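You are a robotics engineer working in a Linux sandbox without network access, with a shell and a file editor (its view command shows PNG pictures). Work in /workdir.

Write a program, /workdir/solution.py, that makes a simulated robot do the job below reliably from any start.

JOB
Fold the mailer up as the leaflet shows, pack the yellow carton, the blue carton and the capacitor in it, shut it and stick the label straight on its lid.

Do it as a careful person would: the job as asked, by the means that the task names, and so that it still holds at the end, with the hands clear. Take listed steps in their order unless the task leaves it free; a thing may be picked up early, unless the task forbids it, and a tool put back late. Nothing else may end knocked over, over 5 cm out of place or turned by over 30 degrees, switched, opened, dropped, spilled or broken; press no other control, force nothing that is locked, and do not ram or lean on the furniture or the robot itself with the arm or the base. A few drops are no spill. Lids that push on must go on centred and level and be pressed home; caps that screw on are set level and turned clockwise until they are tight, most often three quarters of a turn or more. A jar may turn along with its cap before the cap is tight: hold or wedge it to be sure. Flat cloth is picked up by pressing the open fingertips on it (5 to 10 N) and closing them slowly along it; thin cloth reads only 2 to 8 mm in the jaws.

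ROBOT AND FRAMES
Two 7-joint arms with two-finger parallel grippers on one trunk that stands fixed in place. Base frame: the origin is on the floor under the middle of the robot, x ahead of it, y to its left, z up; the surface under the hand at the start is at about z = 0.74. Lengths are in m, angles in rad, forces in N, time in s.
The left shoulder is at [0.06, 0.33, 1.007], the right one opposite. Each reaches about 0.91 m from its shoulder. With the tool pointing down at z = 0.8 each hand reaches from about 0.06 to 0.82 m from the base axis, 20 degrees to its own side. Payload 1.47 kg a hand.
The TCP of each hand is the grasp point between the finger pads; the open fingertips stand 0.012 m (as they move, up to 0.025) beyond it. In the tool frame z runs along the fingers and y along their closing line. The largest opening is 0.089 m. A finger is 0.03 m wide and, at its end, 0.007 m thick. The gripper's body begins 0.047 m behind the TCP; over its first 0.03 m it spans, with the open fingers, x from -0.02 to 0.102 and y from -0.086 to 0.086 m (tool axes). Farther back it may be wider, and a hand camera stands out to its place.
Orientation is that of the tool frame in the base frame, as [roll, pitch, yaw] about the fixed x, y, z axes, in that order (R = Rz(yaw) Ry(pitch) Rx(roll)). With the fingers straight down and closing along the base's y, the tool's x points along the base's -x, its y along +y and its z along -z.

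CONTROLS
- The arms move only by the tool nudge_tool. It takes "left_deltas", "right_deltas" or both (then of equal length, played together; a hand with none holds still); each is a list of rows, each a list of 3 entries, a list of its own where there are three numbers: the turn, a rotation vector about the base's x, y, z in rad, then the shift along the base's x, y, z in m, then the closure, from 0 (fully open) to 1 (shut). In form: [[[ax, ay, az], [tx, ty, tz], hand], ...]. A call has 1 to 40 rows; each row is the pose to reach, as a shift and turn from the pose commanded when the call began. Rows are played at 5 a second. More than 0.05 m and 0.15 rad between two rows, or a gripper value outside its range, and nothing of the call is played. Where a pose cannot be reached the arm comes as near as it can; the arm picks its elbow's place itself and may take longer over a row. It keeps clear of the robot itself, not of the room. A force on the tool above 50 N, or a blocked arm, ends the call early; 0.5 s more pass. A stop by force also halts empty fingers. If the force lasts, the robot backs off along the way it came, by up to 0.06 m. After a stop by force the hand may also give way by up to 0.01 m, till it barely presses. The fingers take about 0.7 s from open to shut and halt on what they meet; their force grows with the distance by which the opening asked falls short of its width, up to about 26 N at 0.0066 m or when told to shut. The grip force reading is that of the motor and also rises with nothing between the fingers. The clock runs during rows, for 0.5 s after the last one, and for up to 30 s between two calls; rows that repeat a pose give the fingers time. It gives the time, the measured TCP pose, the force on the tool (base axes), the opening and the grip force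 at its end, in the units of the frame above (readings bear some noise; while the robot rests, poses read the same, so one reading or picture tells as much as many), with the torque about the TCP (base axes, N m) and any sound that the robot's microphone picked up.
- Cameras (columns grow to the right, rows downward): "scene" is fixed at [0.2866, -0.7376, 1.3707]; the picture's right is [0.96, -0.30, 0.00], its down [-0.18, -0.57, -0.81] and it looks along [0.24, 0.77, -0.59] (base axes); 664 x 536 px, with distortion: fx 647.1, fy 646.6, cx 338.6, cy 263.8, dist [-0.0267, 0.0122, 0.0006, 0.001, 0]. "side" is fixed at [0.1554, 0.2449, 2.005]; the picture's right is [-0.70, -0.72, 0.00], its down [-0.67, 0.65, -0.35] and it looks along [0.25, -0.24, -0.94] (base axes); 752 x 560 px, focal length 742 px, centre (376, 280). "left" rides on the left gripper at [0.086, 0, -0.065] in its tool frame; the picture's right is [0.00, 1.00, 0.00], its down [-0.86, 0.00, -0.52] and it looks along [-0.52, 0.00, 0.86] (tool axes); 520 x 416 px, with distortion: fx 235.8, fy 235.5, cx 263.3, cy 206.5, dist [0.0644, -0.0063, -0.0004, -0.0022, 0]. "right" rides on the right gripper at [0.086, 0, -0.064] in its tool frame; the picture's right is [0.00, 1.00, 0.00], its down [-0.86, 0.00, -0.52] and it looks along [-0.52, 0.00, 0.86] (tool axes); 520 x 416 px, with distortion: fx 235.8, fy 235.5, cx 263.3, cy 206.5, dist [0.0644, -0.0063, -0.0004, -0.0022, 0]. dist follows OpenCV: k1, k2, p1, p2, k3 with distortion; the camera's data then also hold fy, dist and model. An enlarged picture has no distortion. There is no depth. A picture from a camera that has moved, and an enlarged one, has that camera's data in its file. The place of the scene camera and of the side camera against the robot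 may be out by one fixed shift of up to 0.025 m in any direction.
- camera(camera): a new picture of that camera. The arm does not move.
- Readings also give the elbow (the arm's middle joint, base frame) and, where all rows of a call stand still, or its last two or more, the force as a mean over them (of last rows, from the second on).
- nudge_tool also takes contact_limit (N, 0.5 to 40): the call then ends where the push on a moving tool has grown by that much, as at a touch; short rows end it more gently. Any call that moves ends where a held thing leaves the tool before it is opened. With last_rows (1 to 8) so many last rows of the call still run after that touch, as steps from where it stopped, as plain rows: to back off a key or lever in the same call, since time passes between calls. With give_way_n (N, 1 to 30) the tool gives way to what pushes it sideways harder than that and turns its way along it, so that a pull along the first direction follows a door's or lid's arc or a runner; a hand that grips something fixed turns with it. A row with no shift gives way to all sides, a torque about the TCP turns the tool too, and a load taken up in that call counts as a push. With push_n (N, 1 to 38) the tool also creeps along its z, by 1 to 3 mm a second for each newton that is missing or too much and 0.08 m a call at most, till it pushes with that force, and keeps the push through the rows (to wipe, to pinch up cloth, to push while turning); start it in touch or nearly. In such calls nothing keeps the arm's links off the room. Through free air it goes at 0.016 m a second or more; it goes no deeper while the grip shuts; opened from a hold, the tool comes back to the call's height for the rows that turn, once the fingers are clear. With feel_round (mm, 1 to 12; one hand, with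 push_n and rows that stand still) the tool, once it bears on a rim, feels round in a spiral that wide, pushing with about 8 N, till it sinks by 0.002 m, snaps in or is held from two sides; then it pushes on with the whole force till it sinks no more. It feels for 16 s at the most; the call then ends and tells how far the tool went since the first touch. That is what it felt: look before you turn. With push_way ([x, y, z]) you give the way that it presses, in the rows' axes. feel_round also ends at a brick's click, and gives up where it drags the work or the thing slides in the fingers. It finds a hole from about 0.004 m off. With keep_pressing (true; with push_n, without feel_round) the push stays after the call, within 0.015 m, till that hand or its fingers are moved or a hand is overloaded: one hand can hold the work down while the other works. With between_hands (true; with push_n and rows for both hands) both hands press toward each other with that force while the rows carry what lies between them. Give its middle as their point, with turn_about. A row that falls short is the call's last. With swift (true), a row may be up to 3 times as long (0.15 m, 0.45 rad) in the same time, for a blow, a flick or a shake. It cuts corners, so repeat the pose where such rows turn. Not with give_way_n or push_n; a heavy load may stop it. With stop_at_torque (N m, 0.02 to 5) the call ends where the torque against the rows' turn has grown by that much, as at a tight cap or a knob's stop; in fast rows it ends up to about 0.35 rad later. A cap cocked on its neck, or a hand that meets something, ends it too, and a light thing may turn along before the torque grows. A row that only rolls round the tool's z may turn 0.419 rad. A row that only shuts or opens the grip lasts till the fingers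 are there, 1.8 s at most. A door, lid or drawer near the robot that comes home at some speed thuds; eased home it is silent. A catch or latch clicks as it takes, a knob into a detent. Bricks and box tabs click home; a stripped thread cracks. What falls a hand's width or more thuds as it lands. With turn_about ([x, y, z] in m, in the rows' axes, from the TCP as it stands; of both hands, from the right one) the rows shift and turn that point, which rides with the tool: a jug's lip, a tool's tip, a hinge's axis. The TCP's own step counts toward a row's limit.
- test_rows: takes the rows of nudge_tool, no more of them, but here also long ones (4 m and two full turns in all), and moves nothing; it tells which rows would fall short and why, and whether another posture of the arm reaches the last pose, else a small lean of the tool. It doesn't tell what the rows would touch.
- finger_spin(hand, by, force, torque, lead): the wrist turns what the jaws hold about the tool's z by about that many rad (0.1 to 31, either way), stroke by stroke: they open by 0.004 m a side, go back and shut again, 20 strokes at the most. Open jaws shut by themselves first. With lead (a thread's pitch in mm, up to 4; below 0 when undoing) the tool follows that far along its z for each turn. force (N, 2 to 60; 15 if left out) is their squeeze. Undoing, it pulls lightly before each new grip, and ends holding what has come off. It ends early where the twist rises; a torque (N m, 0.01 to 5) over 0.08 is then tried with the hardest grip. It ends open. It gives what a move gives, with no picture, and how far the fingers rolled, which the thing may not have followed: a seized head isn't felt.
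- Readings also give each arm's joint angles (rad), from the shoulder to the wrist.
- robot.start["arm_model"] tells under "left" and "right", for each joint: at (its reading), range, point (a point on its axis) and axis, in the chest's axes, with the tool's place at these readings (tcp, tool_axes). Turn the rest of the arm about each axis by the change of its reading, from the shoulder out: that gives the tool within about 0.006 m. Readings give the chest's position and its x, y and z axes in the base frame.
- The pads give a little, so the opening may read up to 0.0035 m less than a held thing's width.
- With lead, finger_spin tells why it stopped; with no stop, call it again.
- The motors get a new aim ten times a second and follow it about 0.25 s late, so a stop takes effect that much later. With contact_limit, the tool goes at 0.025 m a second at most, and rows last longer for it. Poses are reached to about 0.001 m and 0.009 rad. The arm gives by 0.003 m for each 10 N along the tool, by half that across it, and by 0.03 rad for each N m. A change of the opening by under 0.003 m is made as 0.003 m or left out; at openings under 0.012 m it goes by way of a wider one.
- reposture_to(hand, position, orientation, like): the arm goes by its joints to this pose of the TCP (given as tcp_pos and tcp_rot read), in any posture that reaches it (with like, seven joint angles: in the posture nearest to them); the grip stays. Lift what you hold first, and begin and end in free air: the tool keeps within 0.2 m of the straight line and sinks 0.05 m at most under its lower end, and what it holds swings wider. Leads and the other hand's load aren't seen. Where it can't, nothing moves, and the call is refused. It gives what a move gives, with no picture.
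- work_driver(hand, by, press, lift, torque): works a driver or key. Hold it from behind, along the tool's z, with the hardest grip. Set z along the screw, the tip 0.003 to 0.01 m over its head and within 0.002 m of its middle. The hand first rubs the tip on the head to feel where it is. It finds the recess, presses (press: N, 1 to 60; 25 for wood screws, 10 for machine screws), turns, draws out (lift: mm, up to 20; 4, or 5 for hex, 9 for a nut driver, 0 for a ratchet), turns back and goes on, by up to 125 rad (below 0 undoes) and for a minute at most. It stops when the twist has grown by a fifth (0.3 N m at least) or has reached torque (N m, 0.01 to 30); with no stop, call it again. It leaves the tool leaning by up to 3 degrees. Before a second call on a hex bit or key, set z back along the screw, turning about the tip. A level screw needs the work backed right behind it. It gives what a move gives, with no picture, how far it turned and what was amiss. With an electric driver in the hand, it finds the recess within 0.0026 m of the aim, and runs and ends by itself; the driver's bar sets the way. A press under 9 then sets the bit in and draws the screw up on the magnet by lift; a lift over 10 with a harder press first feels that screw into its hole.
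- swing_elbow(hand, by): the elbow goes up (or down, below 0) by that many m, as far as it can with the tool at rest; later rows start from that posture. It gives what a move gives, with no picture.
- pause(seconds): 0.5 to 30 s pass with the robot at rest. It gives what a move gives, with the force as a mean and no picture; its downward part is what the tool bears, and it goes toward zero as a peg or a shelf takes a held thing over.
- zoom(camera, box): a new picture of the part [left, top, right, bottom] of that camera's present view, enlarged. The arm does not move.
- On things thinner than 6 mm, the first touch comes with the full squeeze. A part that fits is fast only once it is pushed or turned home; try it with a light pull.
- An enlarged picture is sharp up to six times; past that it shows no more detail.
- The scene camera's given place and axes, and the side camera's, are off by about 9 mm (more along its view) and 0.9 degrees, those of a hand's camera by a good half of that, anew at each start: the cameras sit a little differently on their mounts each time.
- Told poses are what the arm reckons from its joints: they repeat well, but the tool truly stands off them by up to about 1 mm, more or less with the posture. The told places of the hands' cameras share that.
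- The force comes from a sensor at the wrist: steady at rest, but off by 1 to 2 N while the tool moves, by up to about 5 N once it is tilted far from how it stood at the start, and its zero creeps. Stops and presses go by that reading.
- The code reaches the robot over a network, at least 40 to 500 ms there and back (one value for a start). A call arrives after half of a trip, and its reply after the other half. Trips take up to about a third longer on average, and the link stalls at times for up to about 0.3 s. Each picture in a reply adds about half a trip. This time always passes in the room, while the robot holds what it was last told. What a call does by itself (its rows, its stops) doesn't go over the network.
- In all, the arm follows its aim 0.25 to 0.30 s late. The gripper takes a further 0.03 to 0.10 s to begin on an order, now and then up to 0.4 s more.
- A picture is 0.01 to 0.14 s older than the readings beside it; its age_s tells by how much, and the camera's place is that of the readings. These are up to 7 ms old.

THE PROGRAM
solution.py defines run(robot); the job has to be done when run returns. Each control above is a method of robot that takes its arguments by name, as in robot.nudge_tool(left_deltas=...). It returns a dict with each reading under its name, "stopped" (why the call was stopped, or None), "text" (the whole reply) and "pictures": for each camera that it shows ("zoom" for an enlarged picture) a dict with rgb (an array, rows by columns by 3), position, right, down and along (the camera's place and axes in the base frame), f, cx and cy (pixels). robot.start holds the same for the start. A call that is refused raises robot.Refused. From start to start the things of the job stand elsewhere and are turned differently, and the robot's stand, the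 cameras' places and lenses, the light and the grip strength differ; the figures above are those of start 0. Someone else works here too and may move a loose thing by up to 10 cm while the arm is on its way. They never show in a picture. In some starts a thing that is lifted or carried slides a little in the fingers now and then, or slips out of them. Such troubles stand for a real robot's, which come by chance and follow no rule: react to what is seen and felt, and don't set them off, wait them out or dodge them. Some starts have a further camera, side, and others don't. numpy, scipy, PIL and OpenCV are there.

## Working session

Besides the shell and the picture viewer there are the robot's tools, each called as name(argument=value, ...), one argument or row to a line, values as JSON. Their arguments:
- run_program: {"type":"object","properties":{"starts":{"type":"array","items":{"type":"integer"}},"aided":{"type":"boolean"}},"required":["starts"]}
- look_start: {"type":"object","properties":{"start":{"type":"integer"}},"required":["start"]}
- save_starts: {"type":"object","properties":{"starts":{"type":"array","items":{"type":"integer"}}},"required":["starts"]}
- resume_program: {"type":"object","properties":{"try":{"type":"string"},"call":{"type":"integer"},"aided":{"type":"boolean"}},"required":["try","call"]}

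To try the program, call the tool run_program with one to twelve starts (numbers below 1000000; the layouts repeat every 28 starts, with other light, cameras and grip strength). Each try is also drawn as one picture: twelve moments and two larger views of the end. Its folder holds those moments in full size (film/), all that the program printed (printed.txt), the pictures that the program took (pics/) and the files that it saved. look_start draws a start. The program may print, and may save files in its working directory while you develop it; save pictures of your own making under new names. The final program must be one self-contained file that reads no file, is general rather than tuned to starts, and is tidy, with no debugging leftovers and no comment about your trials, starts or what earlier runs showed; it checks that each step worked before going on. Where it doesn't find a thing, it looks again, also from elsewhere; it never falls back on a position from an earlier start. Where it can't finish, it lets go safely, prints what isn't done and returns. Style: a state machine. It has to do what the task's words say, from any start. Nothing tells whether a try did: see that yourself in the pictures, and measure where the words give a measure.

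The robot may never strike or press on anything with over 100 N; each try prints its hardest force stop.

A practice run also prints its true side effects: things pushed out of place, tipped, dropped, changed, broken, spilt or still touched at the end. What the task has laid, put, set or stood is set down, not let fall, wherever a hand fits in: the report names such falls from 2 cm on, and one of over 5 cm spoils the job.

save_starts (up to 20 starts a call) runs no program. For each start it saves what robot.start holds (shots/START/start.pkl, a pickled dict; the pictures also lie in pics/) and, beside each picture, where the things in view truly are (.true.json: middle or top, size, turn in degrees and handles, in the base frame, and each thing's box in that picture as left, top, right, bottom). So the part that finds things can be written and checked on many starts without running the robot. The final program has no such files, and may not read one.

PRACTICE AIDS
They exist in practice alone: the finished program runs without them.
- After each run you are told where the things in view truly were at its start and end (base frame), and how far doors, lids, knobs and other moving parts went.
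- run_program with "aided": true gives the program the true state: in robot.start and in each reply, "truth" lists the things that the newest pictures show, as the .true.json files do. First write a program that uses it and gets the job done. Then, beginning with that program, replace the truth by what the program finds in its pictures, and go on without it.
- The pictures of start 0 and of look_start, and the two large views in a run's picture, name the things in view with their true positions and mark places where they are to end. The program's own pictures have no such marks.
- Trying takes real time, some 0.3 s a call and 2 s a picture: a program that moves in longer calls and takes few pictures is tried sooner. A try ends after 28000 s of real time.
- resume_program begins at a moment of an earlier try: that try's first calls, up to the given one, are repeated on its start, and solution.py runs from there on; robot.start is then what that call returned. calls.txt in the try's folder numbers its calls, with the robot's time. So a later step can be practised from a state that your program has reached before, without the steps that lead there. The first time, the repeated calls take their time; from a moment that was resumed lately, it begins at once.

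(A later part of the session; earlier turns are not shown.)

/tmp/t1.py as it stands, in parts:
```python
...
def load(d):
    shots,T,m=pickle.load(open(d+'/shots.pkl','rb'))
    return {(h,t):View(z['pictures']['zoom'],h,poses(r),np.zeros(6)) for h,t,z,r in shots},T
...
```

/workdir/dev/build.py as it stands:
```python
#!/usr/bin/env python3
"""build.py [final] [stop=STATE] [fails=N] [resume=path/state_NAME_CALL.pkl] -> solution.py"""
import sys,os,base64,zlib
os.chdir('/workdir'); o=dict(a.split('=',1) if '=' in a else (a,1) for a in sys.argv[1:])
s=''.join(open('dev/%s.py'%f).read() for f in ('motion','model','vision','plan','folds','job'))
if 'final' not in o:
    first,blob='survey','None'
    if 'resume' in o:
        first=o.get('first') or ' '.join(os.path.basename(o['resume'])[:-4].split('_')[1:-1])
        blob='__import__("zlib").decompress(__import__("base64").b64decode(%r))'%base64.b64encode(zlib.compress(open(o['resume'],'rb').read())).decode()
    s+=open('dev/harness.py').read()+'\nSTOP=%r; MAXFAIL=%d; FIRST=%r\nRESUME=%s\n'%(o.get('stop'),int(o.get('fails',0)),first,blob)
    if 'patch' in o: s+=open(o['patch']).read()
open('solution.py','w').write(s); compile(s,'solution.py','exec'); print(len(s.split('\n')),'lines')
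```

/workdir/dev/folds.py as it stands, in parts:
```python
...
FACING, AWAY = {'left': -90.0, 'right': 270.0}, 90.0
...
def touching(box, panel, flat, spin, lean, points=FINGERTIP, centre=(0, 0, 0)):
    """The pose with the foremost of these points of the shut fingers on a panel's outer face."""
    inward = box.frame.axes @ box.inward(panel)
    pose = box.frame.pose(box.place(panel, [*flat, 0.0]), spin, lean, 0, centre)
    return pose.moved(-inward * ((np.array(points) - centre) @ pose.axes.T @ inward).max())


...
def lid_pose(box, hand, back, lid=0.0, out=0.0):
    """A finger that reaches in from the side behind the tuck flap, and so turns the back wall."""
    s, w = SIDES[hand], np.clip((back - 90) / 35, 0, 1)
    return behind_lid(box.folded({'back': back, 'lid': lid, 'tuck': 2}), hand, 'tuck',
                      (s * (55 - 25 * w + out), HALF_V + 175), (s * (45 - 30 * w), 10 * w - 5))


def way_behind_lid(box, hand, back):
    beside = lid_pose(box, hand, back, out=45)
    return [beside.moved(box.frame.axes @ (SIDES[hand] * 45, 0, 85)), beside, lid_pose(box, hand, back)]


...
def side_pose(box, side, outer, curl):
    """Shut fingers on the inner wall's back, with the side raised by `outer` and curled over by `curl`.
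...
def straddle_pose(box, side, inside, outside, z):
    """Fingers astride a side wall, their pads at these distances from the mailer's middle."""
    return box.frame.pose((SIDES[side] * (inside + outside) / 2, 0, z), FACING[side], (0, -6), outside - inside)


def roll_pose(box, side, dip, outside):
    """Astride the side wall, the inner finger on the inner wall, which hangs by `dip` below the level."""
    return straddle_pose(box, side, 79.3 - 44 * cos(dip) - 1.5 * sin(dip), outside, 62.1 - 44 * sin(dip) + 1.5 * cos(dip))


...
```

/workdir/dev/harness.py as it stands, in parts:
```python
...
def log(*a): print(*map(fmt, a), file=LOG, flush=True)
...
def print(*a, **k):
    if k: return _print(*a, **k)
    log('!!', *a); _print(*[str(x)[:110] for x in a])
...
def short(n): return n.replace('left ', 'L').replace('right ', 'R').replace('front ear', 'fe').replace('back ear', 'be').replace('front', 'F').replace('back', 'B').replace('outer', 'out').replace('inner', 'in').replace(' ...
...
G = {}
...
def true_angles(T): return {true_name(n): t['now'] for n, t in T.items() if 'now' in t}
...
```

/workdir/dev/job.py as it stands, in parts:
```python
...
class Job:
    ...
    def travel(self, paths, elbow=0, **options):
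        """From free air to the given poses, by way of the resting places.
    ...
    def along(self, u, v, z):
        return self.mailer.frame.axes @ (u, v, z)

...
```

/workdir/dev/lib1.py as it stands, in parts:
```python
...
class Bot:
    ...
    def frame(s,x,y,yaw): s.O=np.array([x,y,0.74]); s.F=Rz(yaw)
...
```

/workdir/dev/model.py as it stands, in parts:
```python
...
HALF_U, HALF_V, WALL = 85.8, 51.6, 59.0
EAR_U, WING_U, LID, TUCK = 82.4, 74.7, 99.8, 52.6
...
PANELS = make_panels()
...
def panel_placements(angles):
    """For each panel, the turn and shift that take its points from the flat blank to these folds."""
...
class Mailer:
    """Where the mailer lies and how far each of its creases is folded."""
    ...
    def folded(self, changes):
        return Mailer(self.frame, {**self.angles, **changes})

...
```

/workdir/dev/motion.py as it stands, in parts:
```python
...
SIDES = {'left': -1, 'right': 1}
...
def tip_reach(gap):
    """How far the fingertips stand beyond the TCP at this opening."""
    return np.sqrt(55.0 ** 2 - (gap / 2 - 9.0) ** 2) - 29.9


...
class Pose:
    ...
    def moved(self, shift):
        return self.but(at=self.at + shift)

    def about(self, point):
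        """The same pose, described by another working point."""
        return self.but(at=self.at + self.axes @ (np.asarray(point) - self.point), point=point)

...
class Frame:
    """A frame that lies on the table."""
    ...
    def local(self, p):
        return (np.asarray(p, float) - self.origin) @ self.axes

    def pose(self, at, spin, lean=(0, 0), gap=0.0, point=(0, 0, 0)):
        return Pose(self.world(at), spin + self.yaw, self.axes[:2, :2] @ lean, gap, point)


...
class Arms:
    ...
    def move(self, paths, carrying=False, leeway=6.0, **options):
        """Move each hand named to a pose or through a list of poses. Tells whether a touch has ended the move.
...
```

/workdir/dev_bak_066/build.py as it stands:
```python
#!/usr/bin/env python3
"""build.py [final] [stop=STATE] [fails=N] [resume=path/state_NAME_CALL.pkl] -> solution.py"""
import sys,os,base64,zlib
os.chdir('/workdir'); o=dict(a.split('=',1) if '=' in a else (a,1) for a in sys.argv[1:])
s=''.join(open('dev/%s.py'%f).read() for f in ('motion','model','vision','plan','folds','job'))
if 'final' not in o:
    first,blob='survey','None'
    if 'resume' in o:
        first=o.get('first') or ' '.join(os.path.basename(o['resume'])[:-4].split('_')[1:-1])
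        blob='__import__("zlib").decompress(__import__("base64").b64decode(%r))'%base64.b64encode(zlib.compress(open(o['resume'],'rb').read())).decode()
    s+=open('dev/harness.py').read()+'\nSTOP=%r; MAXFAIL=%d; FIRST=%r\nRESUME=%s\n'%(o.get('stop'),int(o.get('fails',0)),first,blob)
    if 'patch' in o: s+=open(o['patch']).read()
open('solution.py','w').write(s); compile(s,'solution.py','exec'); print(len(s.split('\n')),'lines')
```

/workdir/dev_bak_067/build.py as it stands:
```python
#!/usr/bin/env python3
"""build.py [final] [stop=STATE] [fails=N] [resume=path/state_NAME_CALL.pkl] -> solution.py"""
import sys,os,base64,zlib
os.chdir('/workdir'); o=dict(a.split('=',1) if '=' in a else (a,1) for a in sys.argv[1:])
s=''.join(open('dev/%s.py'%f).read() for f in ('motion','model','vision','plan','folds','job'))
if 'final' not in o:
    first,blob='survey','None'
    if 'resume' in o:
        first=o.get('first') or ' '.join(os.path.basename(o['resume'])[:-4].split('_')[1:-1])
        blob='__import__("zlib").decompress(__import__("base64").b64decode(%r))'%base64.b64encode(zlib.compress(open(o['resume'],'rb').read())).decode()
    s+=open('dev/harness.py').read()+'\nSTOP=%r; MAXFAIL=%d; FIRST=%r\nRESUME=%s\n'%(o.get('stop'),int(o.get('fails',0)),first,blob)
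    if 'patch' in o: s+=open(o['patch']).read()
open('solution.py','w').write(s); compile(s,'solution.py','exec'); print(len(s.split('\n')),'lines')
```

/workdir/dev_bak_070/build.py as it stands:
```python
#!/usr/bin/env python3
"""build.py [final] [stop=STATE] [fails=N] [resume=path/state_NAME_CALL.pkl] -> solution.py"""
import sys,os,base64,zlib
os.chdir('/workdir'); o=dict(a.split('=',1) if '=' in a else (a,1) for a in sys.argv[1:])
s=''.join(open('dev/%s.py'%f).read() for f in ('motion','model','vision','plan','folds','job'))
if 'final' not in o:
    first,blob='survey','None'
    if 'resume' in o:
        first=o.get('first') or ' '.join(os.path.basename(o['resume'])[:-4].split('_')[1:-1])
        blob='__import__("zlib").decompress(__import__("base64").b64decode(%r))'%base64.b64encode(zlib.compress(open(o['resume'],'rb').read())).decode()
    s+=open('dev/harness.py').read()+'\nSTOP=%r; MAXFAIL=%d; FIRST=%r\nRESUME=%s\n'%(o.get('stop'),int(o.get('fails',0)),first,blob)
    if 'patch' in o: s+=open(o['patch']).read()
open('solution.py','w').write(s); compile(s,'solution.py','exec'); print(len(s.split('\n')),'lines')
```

```bash
cd /workdir && python3 - <<'E'
import pickle,glob
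for r in ('071_start10','071_start18','071_start5'):
    print(r)
    for f in sorted(glob.glob('runs/%s/d*_mailer.pkl'%r)):
        d=pickle.load(open(f,'rb')); T=d['T']
        g=lambda n:T.get('mailer '+n,{}).get('now')
        if g('back wall') and g('back wall')>60 and g('left lid wing')<50 and int(f.split('/d')[1][:4])<235: print(' ',f[-16:-11],'Rw',g('right lid wing'),'Lw',g('left lid wing'),'lid',g('lid'),'B',g('back wall'),'believed Rw %.0f lid %.0f B %.0f'%(d['angles']['right wing'],d['angles']['lid'],d['angles']['back']))
E
ls runs/071_start18/film runs/071_start18/pics | head -30; tail -n +205 runs/071_start18/calls.txt | head -16 | cut -c1-150
```

```text
071_start10
  d0106 Rw 0.2 Lw 0.6 lid 1.0 B 84.8 believed Rw 2 lid 1 B 86
  d0120 Rw 0.2 Lw 0.5 lid 1.3 B 84.2 believed Rw 2 lid 4 B 83
  d0125 Rw 0.2 Lw 0.5 lid 1.0 B 82.5 believed Rw 1 lid 3 B 83
  d0137 Rw 13.5 Lw 0.5 lid 0.3 B 75.0 believed Rw 1 lid 2 B 82
  d0147 Rw 13.5 Lw 0.5 lid 0.2 B 74.6 believed Rw 13 lid 0 B 75
  d0159 Rw 13.5 Lw 0.5 lid 0.2 B 74.7 believed Rw 10 lid 0 B 74
  d0168 Rw 13.5 Lw 0.5 lid 0.2 B 74.7 believed Rw 12 lid 1 B 74
  d0189 Rw 13.5 Lw 0.5 lid 1.1 B 88.5 believed Rw 10 lid 1 B 89
  d0194 Rw 13.5 Lw 0.5 lid 1.1 B 88.5 believed Rw 14 lid 0 B 89
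  d0203 Rw 13.5 Lw 0.5 lid -0.9 B 88.2 believed Rw 13 lid 1 B 89
  d0228 Rw 24.2 Lw 0.4 lid -2.4 B 86.5 believed Rw 13 lid -0 B 89
  d0233 Rw 24.2 Lw 0.4 lid -2.4 B 86.5 believed Rw 24 lid -5 B 89
071_start18
  d0110 Rw 0.4 Lw 0.6 lid 1.5 B 86.6 believed Rw -1 lid 0 B 86
  d0124 Rw 0.4 Lw 0.5 lid 1.3 B 85.8 believed Rw 0 lid 3 B 86
  d0131 Rw 0.4 Lw 0.5 lid 0.9 B 84.0 believed Rw 1 lid 2 B 85
  d0147 Rw 7.8 Lw 0.5 lid 0.4 B 77.2 believed Rw 1 lid 1 B 83
  d0159 Rw 7.8 Lw 0.5 lid 0.2 B 76.5 believed Rw 8 lid 1 B 78
  d0169 Rw 7.8 Lw 0.7 lid 0.2 B 77.1 believed Rw 6 lid 0 B 75
  d0178 Rw 7.8 Lw 0.7 lid 0.2 B 77.1 believed Rw 6 lid 1 B 76
  d0199 Rw 7.8 Lw 0.7 lid 1.1 B 88.5 believed Rw 6 lid 1 B 89
  d0206 Rw 7.8 Lw 0.7 lid 1.0 B 88.6 believed Rw 8 lid 1 B 89
  d0217 Rw 7.8 Lw 0.7 lid -1.4 B 88.5 believed Rw 8 lid 1 B 89
071_start5
  d0088 Rw 0.3 Lw 0.9 lid 1.0 B 84.2 believed Rw -0 lid 1 B 86
  d0102 Rw 0.3 Lw 0.9 lid 1.3 B 83.5 believed Rw -1 lid 2 B 84
  d0107 Rw 0.3 Lw 0.9 lid 0.9 B 81.6 believed Rw 0 lid 2 B 83
  d0119 Rw 1.3 Lw 0.9 lid 0.9 B 76.1 believed Rw 0 lid 1 B 82
  d0129 Rw 1.2 Lw 0.9 lid 0.6 B 75.5 believed Rw 1 lid 1 B 76
  d0141 Rw 1.2 Lw 1.4 lid 0.6 B 73.3 believed Rw 1 lid 2 B 74
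  d0150 Rw 1.2 Lw 1.4 lid 0.6 B 73.4 believed Rw 0 lid 2 B 73
  d0171 Rw 1.1 Lw 1.3 lid 1.1 B 88.5 believed Rw -0 lid 2 B 89
  d0176 Rw 1.1 Lw 1.3 lid 0.9 B 88.6 believed Rw 1 lid 0 B 89
  d0185 Rw 1.1 Lw 1.3 lid 0.9 B 88.6 believed Rw 1 lid 1 B 89
  d0206 Rw 1.0 Lw 1.2 lid -0.2 B 89.7 believed Rw 0 lid 2 B 89
runs/071_start18/film:
00_0s.png
01_46s.png
02_67s.png
03_103s.png
04_148s.png
05_213s.png
06_276s.png
07_382s.png
08_536s.png
09_709s.png
10_790s.png
11_878s.png

runs/071_start18/pics:
000_left.json
000_left.png
000_right.json
000_right.png
000_scene.json
000_scene.png
000_side.json
000_side.png
001_left.json
001_left.png
002_right.json
002_right.png
007_zoom.json
007_zoom.png
008_zoom.json
205 571.7 s nudge_tool
206 572.0 s zoom
207 576.6 s nudge_tool
208 578.0 s nudge_tool
209 579.9 s nudge_tool
210 581.2 s nudge_tool
211 582.9 s nudge_tool
212 585.5 s nudge_tool
213 589.7 s nudge_tool
214 591.6 s nudge_tool
215 593.9 s reposture_to
216 596.6 s nudge_tool
217 596.9 s zoom
218 604.9 s nudge_tool
219 613.2 s nudge_tool
220 614.6 s nudge_tool
```

```bash
cd /workdir && cat dev/offline.py && cat > dev/clear.py <<'E'
"""clearance between a rough hand model and mailer panels"""
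exec(open('/workdir/dev/offline.py').read())
def box_pts(x0,x1,y,b0,b1,n=4.0):
    g=np.stack(np.meshgrid(*[np.linspace(a,b,2+int((b-a)/n)) for a,b in ((x0,x1),(-y,y),(b0,b1))],indexing='ij'),-1).reshape(-1,3)
    return g[(g[:,0]==x0)|(g[:,0]==x1)|(abs(g[:,1])==y)|(g[:,2]==b0)|(g[:,2]==b1)]
def hand_pts(gap):
    h=gap/2; d=tip_reach(gap)-tip_reach(0)
    fing=np.vstack([box_pts(-15,15,6.5+h,0,10),box_pts(-15,15,12.5+h,10,45),box_pts(-16,16,30+h*.8,50,56),box_pts(-16,16,48+h*.6,58,72)])
    body=np.vstack([box_pts(-22,22,50,70,110),box_pts(-30,30,45,100,150),box_pts(-37,37,25,110,175),box_pts(-25,25,37,110,175),box_pts(-55,-32,17,106,141),box_pts(68,104,18,83,118)])+[0,0,d]
    p=np.vstack([fing,body]); p[:,2]*=-1; return p
def world_pts(pose,minback=0):
    p=hand_pts(pose.gap); p=p[p[:,2]<=-minback]
    return pose.about((0,0,0)).at+p@pose.axes.T
def clearance(box,pose,panel,minback=20):
    axes,shift=panel_placements(box.angles)[panel]
    q=(box.frame.local(world_pts(pose,minback))-shift)@axes
    o=np.array(PANELS[panel][3],np.float32)
    dz=np.maximum(np.abs(q[:,2]-1.5)-1.5,0); near=np.argsort(dz+np.maximum(np.linalg.norm(q[:,:2]-o.mean(0),axis=1)-60,0))[:1500]
    d=np.array([max(-cv2.pointPolygonTest(o,(float(a),float(b)),True),0) for a,b in q[near,:2]])
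    return np.hypot(d,dz[near]).min()
E
cat > /tmp/c1.py <<'E'
exec(open('/workdir/dev/clear.py').read())
F=Frame(500,0,-90)
def ear(box,side,angle,L,off,vl):
    s,name=SIDES[side],side+' back ear'
    lean=s*np.interp(angle,*L),np.interp(angle,*vl)
    flat=s*(EAR_U+np.interp(angle,*off)),HALF_V+11
    return touching(box.folded({name:angle}),name,flat,FACING[side],lean)
A=(-27,0,15,30,45,60,75,90,105,120,148)
for B in (83,75,88):
  box=Mailer(F,{'front':88,'back':B,'lid':1})
  for L,off,vl in ((([45,100,150],[35,25,15]),([45,90],[40,34]),([20,100,150],[0,-12,-15])),(([45,100,150],[43,27,15]),([45,90],[41,34]),([20,100,150],[0,-12,-15])),(([50,100,150],[43,27,15]),([45,90],[41,34]),([0,60,150],[0,-12,-15]))):
    print(B,'wing',*['%3.0f'%clearance(box,ear(box,'right',a,L,off,vl),'right wing') for a in A],' lid',*['%3.0f'%clearance(box,ear(box,'right',a,L,off,vl),'lid') for a in A[6:]], 'lowest %.1f'%min(world_pts(ear(box,'right',a,L,off,vl))[:,2].min()-740 for a in A))
def sidep(box, side, outer, curl,v,vl):
    s, reach, w = SIDES[side], np.interp(outer, [35, 65], [52, 44]), np.interp(curl, [20, 75], [1, 0])
    box = box.folded({side + ' outer': outer, side + ' top': curl / 2, side + ' inner': curl / 2})
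    return touching(box, side + ' inner', (s * (151.4 + reach), v), FACING[side] - 90 * s * w, (s * 30 * w, vl), centre=(8 * w, 0, 0))
P=[(60,10),(73,10),(85,10),(90,20),(90,35),(90,50),(90,65),(90,75)]
for W in (0,13):
  box=Mailer(F,{'front':88,'back':89,'lid':1,'right wing':W})
  for v,vl in ((0,-6),(-14,-6),(-14,-10),(-20,-8)):
    print(W,v,vl,'wing',*['%3.0f'%clearance(box,sidep(box,'right',*p,v,vl),'right wing') for p in P],'lid',*['%3.0f'%min(clearance(box,sidep(box,'right',*p,v,vl),n) for n in ('lid','tuck')) for p in P[3:]])
  print('straddle',*['%3.0f'%min(clearance(box,p,n) for n in ('right wing','lid','tuck')) for p in (roll_pose(box,'right',-15,102),roll_pose(box,'right',22,92),straddle_pose(box,'right',60,89,11),straddle_pose(box,'right',82.6,82.6,8))])
E
python3 /tmp/c1.py
```

```text
import sys,pickle,time
sys.path.insert(0,'/workdir')
import os; os.chdir('/tmp')
exec(''.join(open('/workdir/dev/%s.py'%f).read() for f in ('motion','model','vision','plan','folds','job')))
def views_of(raws):
    out=[]
    for shot,jpg,hand,poses,err in raws:
        shot=dict(shot); shot['rgb']=cv2.imdecode(jpg,1)
        out.append(View(shot,hand,{h:Pose(**p) for h,p in poses.items()},err))
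    return out
if __name__=='__main__':
    D=pickle.load(open('/workdir/runs/057_start0/d0233_mailer.pkl','rb'))
    V=views_of(D['views']); t=time.time()
    m,fit=fit_mailer(V,Mailer(Frame(*D['frame']),D['angles']),30.,D['creases'])
    print(frame_values(m.frame),D['T']['mailer']['centre'],D['T']['mailer']['yaw'],fit.support,m.angles['lid'],time.time()-t)
    S=pickle.load(open('/workdir/runs/057_start0/state_capacitor_215.pkl','rb'))
    tb=Table.__new__(Table); vars(tb).update(S['table']); M=Mailer(Frame(*S['mailer'][0]),S['mailer'][1])
    tall=distance_to(cells_of([s[:, :2] for s in M.solids() if s[:, 2].max() > TABLE_Z + 40], (0, 0, 0)))
    it=Item(Frame(*S['items']['capacitor'][0]),S['items']['capacitor'][1])
    c,p,ok=tb.grasp('left',it,[],tall,True); print(c,M.frame.local(p.at),p.spin-M.frame.yaw,p.lean,ok)
    t=time.time(); W=tb.carry_way('left',p,M.frame.pose((-175,-15,30),-90),tall); print(time.time()-t)
    for w in W: print(M.frame.local(w.at).round(),round(w.spin-M.frame.yaw),lookup(tall,spread(np.r_[w.at[:2],w.spin],hand_outline(10,30))).min().round())
[np.float64(410.03223608788886), np.float64(-157.02972880763357), -71.32668704194892] [0.411, -0.159, 0.741] -71.0 0.5170068027210885 7.792795708235587 3.0355589389801025
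30.3595924416329 [-191.37601137  106.80464341    7.60472267] 201.69857758481135 [-2.24951054  9.74370065] True
0.12534189224243164
[-206.   98.    8.] 202 39.0
[-221.   89.    8.] 202 58.0
[-236.   80.    8.] 202 73.0
[-251.   71.    8.] 202 89.0
[-266.   62.    8.] 202 105.0
[-281.   54.    8.] 202 120.0
[-281.   54.    8.] 194 119.0
[-281.   54.    8.] 186 122.0
[-281.   54.    8.] 178 124.0
[-281.   54.    8.] 170 122.0
[-281.   54.    8.] 162 122.0
[-281.   54.    8.] 154 117.0
[-281.   54.    8.] 147 109.0
[-281.   54.    8.] 139 109.0
[-281.   54.    8.] 131 103.0
[-281.   54.    8.] 123 102.0
[-281.   54.    8.] 115 100.0
[-281.   54.    8.] 107 98.0
[-281.   54.    8.] 99 97.0
[-281.   54.    8.] 91 99.0
[-281.   54.    8.] 83 95.0
[-281.   54.    8.] 76 94.0
[-281.   54.    8.] 68 92.0
[-281.   54.    8.] 60 87.0
[-281.   54.    8.] 52 86.0
[-281.   54.    8.] 44 86.0
[-281.   54.    8.] 36 72.0
[-281.   54.    8.] 28 57.0
[-281.   54.    8.] 20 39.0
[-281.   54.    8.] 12 32.0
[-281.   54.    8.] 5 28.0
[-281.   54.    8.] -3 31.0
[-281.   54.    8.] -11 29.0
[-281.   54.    8.] -19 34.0
[-281.   54.    8.] -27 49.0
[-281.   54.    8.] -35 65.0
[-281.   54.    8.] -43 82.0
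[-281.   54.    8.] -51 86.0
[-281.   54.    8.] -58 88.0
[-281.   54.    8.] -66 91.0
[-281.   54.    8.] -74 94.0
[-281.   54.    8.] -82 92.0
[-281.   54.    8.] -90 97.0
[-264.   42.    8.] -90 78.0
[-246.   31.    8.] -90 61.0
[-228.   19.    8.] -90 47.0
[-210.    8.    8.] -90 38.0
[-193.   -4.    8.] -90 34.0
[-175.  -15.    8.] -90 29.0
83 wing   0   2   4   3   9  19  17  10  14  16  16  lid  36  35  34  31  18 lowest 4.7
83 wing   4  13  15  14  14  21  26  11  15  16  15  lid  40  36  34  33  18 lowest 3.9
83 wing   4  13  15  15  20  30  30  17  17  18  16  lid  44  37  35  34  18 lowest 3.9
75 wing   0   2   3   6  21  31  25  26  30  31  30  lid  43  38  37  37  33 lowest 0.0
75 wing   6  13  14  15  24  33  31  26  30  31  30  lid  44  38  37  37  33 lowest -0.7
75 wing   6  13  14  20  32  41  39  32  32  32  30  lid  46  39  38  38  33 lowest -0.7
88 wing   6   1   4   4   1  10  17   1   5   7   6  lid  29  28  31  27   8 lowest 7.6
88 wing   8  12  15  15  11  14  19   6   5   7   6  lid  34  29  31  29   8 lowest 6.9
88 wing   8  12  15  15  15  22  27   9   8   9   6  lid  39  32  32  30   8 lowest 6.4
0 0 -6 wing  46  35  28  19  16  29  40  37 lid  27  12   7   4   8
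0 -14 -6 wing  51  41  35  28  24  39  50  48 lid  34  23  21  18  22
0 -14 -10 wing  55  46  39  33  30  44  57  55 lid  39  28  26  25  29
0 -20 -8 wing  56  47  41  36  32  46  57  54 lid  41  30  30  27  31
straddle   7   7   8   8
13 0 -6 wing  38  29  23  17  16  28  40  33 lid  27  12   7   4   8
13 -14 -6 wing  48  37  29  21  23  39  50  47 lid  34  23  21  18  22
13 -14 -10 wing  51  41  33  26  28  44  57  52 lid  39  28  26  25  29
13 -20 -8 wing  52  41  34  27  30  46  57  54 lid  41  30  30  27  31
straddle   7   7   4   2
```

```bash
cd /workdir && ls runs/071_start18/state_right* && cat > /tmp/p.py <<'E'

def snap(job,tag):
    z=job.robot.zoom(camera='scene',box=[130,60,530,380]); Image.fromarray(z['pictures']['zoom']['rgb']).save('s_%s.png'%tag)
    log('snap',tag,{short(n):round(v) for n,v in true_angles(G['r'].fresh).items() if 'wing' in n or n in('lid','back','right outer')})
def roll_side(self, side):
    arms, s = self.arms, SIDES[side]
    box=self.mailer
    way_in = way_behind_lid(box, side, 68)
    self.travel({side: way_in}); snap(self,'a')
    arms.move({side:[lid_pose(box, side, a) for a in (80, 90, 99)]}); snap(self,'b')
    arms.move({side:[lid_pose(box, side, a) for a in (90, 75)] + way_in[:0:-1]}); snap(self,'c')
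    rise = [side_pose(box, side, a, 10) for a in np.linspace(box.angles[side + ' outer'] - 12, 85, 6)]
    arms.move({side: rise[0].moved(self.along(s * 45, 0, 110))}); snap(self,'d')
    arms.move({side: [rise[0].moved(self.along(s * 45, 0, 0))]+rise[:4]}); snap(self,'e')
    arms.move({side: rise[4:]}); snap(self,'f')
    arms.move({side: [side_pose(box, side, 90, curl) for curl in (20, 35)]}); snap(self,'g')
    arms.move({side: [side_pose(box, side, 90, curl) for curl in (50, 65)]}); snap(self,'h')
    raise Halt
Job.roll_side=roll_side
E
python3 dev/build.py resume=runs/071_start18/state_right_lock_217.pkl patch=/tmp/p.py
```

```text
runs/071_start18/state_right_ears_124.pkl
runs/071_start18/state_right_lock_217.pkl
runs/071_start18/state_right_lock_244.pkl
runs/071_start18/state_right_lock_263.pkl
runs/071_start18/state_right_lock_282.pkl
runs/071_start18/state_right_lock_308.pkl
runs/071_start18/state_right_side_199.pkl
2060 lines
```

resume_program(
  try="runs/071_start18",
  call=217,
  aided=true,
)

```text
start 18: the program ran to its end; ended at 625 s after 16 calls; force stops 0; side effects: sp box front is still touched; sp box right inner is still touched; picture: runs/072_start18/film.png
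truly, at the start (base frame, m): mailer middle [0.54, 0.087, 0.741], turned -169.0 degrees; yellow carton middle [0.697, 0.317, 0.749], turned 19.0 degrees; mailer inside top [0.541, 0.083, 0.743], turned -169.0 degrees; blue carton middle [0.531, 0.278, 0.748], turned -70.0 degrees; capacitor middle [0.504, 0.37, 0.749], turned -169.0 degrees; label middle [0.434, -0.291, 0.816], turned -80.0 degrees; mailer right lid wing middle [0.477, -0.089, 0.741], turned to 0.0 degrees (shut 90.0, open 0.0); mailer right back ear middle [0.453, -0.011, 0.741], turned to 0.0 degrees (shut 90.0, open 0.0); mailer lid middle [0.571, -0.07, 0.741], turned to -0.0 degrees (shut 90.0, open 0.0); mailer back wall middle [0.556, 0.008, 0.741], turned to -0.0 degrees (shut 90.0, open 0.0); mailer tuck flap middle [0.586, -0.144, 0.741], turned to -0.0 degrees (shut 90.0, open 0.0); label feeder middle [0.482, -0.282, 0.777], turned -80.0 degrees; mailer right outer wall middle [0.427, 0.065, 0.741], turned to -0.0 degrees (shut 90.0, open 0.0); mailer right wall top middle [0.395, 0.059, 0.741], turned to -0.0 degrees (shut 90.0, open 0.0); mailer right inner wall middle [0.363, 0.053, 0.741], turned to -0.0 degrees (shut 90.0, open 0.0); mailer right front ear middle [0.422, 0.145, 0.741], turned to -0.0 degrees (shut 90.0, open 0.0)
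truly, at the end (base frame, m): mailer middle [0.54, 0.166, 0.744], turned -81.0 degrees; yellow carton middle [0.672, 0.4, 0.749], turned 20.0 degrees; mailer inside top [0.544, 0.167, 0.745], turned -81.0 degrees; blue carton middle [0.582, 0.42, 0.748], turned -70.0 degrees; capacitor middle [0.645, 0.466, 0.749], turned -168.0 degrees; label middle [0.434, -0.291, 0.816], turned -80.0 degrees; mailer right inner wall middle [0.546, 0.112, 0.821], turned to 13.3 degrees (shut 90.0, open 0.0); mailer left front ear middle [0.497, 0.243, 0.77], turned to 89.4 degrees (shut 90.0, open 0.0); mailer right lid wing middle [0.597, 0.121, 0.855], turned to 165.5 degrees (shut 90.0, open 0.0); mailer left wall top middle [0.525, 0.248, 0.803], turned to 89.6 degrees (shut 90.0, open 0.0); mailer right wall top middle [0.551, 0.084, 0.805], turned to 48.3 degrees (shut 90.0, open 0.0); mailer front wall middle [0.488, 0.158, 0.771], turned to 89.9 degrees (shut 90.0, open 0.0); mailer left inner wall middle [0.526, 0.244, 0.774], turned to 89.7 degrees (shut 90.0, open 0.0); mailer left outer wall middle [0.525, 0.251, 0.773], turned to 89.5 degrees (shut 90.0, open 0.0); mailer lid middle [0.594, 0.175, 0.855], turned to -2.0 degrees (shut 90.0, open 0.0); mailer right outer wall middle [0.553, 0.082, 0.773], turned to 90.4 degrees (shut 90.0, open 0.0)
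truly, parts that move: mailer right lid wing turns from 90 (shut) to 0 (open) degrees: 0 at the start, 0 to 165.5 on the way, 165.5 at the end; mailer right back ear turns from 90 (shut) to 0 (open) degrees: 0 at the start, -26.1 to 142.3 on the way, 82.8 at the end; mailer lid turns from 90 (shut) to 0 (open) degrees: -0 at the start, -2 to 7.8 on the way, -2 at the end; mailer back wall turns from 90 (shut) to 0 (open) degrees: -0 at the start, -0 to 147.3 on the way, 90.7 at the end; mailer tuck flap turns from 90 (shut) to 0 (open) degrees: -0 at the start, -0.7 to 1.2 on the way, 0.3 at the end; mailer right outer wall turns from 90 (shut) to 0 (open) degrees: -0 at the start, -0.1 to 90.4 on the way, 90.4 at the end; mailer right wall top turns from 90 (shut) to 0 (open) degrees: -0 at the start, -0.9 to 48.3 on the way, 48.3 at the end; mailer right inner wall turns from 90 (shut) to 0 (open) degrees: -0 at the start, -0 to 13.3 on the way, 13.3 at the end
```

```bash
cd /workdir && ls && wc -l dev/*.py && ls runs/072_start18 | head -50
```

```text
dev
dev_bak_066
dev_bak_067
dev_bak_070
pics
runs
shots
solution.py
start0
v
    13 dev/build.py
    20 dev/clear.py
    89 dev/dbg.py
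   474 dev/exp_back.py
   422 dev/exp_ears.py
   556 dev/exp_label.py
   558 dev/exp_lid.py
   418 dev/exp_walls.py
   156 dev/folds.py
   145 dev/harness.py
   750 dev/job.py
    17 dev/joints.py
    37 dev/kin.py
    33 dev/lib0.py
   108 dev/lib1.py
    32 dev/margins.py
   111 dev/model.py
    14 dev/mont.py
   289 dev/motion.py
    22 dev/offline.py
    21 dev/ops.py
     7 dev/pics.py
     6 dev/places.py
   214 dev/plan.py
    25 dev/regress.py
    31 dev/show.py
   187 dev/steps.py
    18 dev/vis.py
   372 dev/vision.py
  5145 total
calls.txt
film
film.png
log.txt
pics
printed.txt
s_a.png
s_b.png
s_c.png
s_d.png
s_e.png
s_f.png
s_g.png
s_h.png
solution.py
state_right_lock_217.pkl
```

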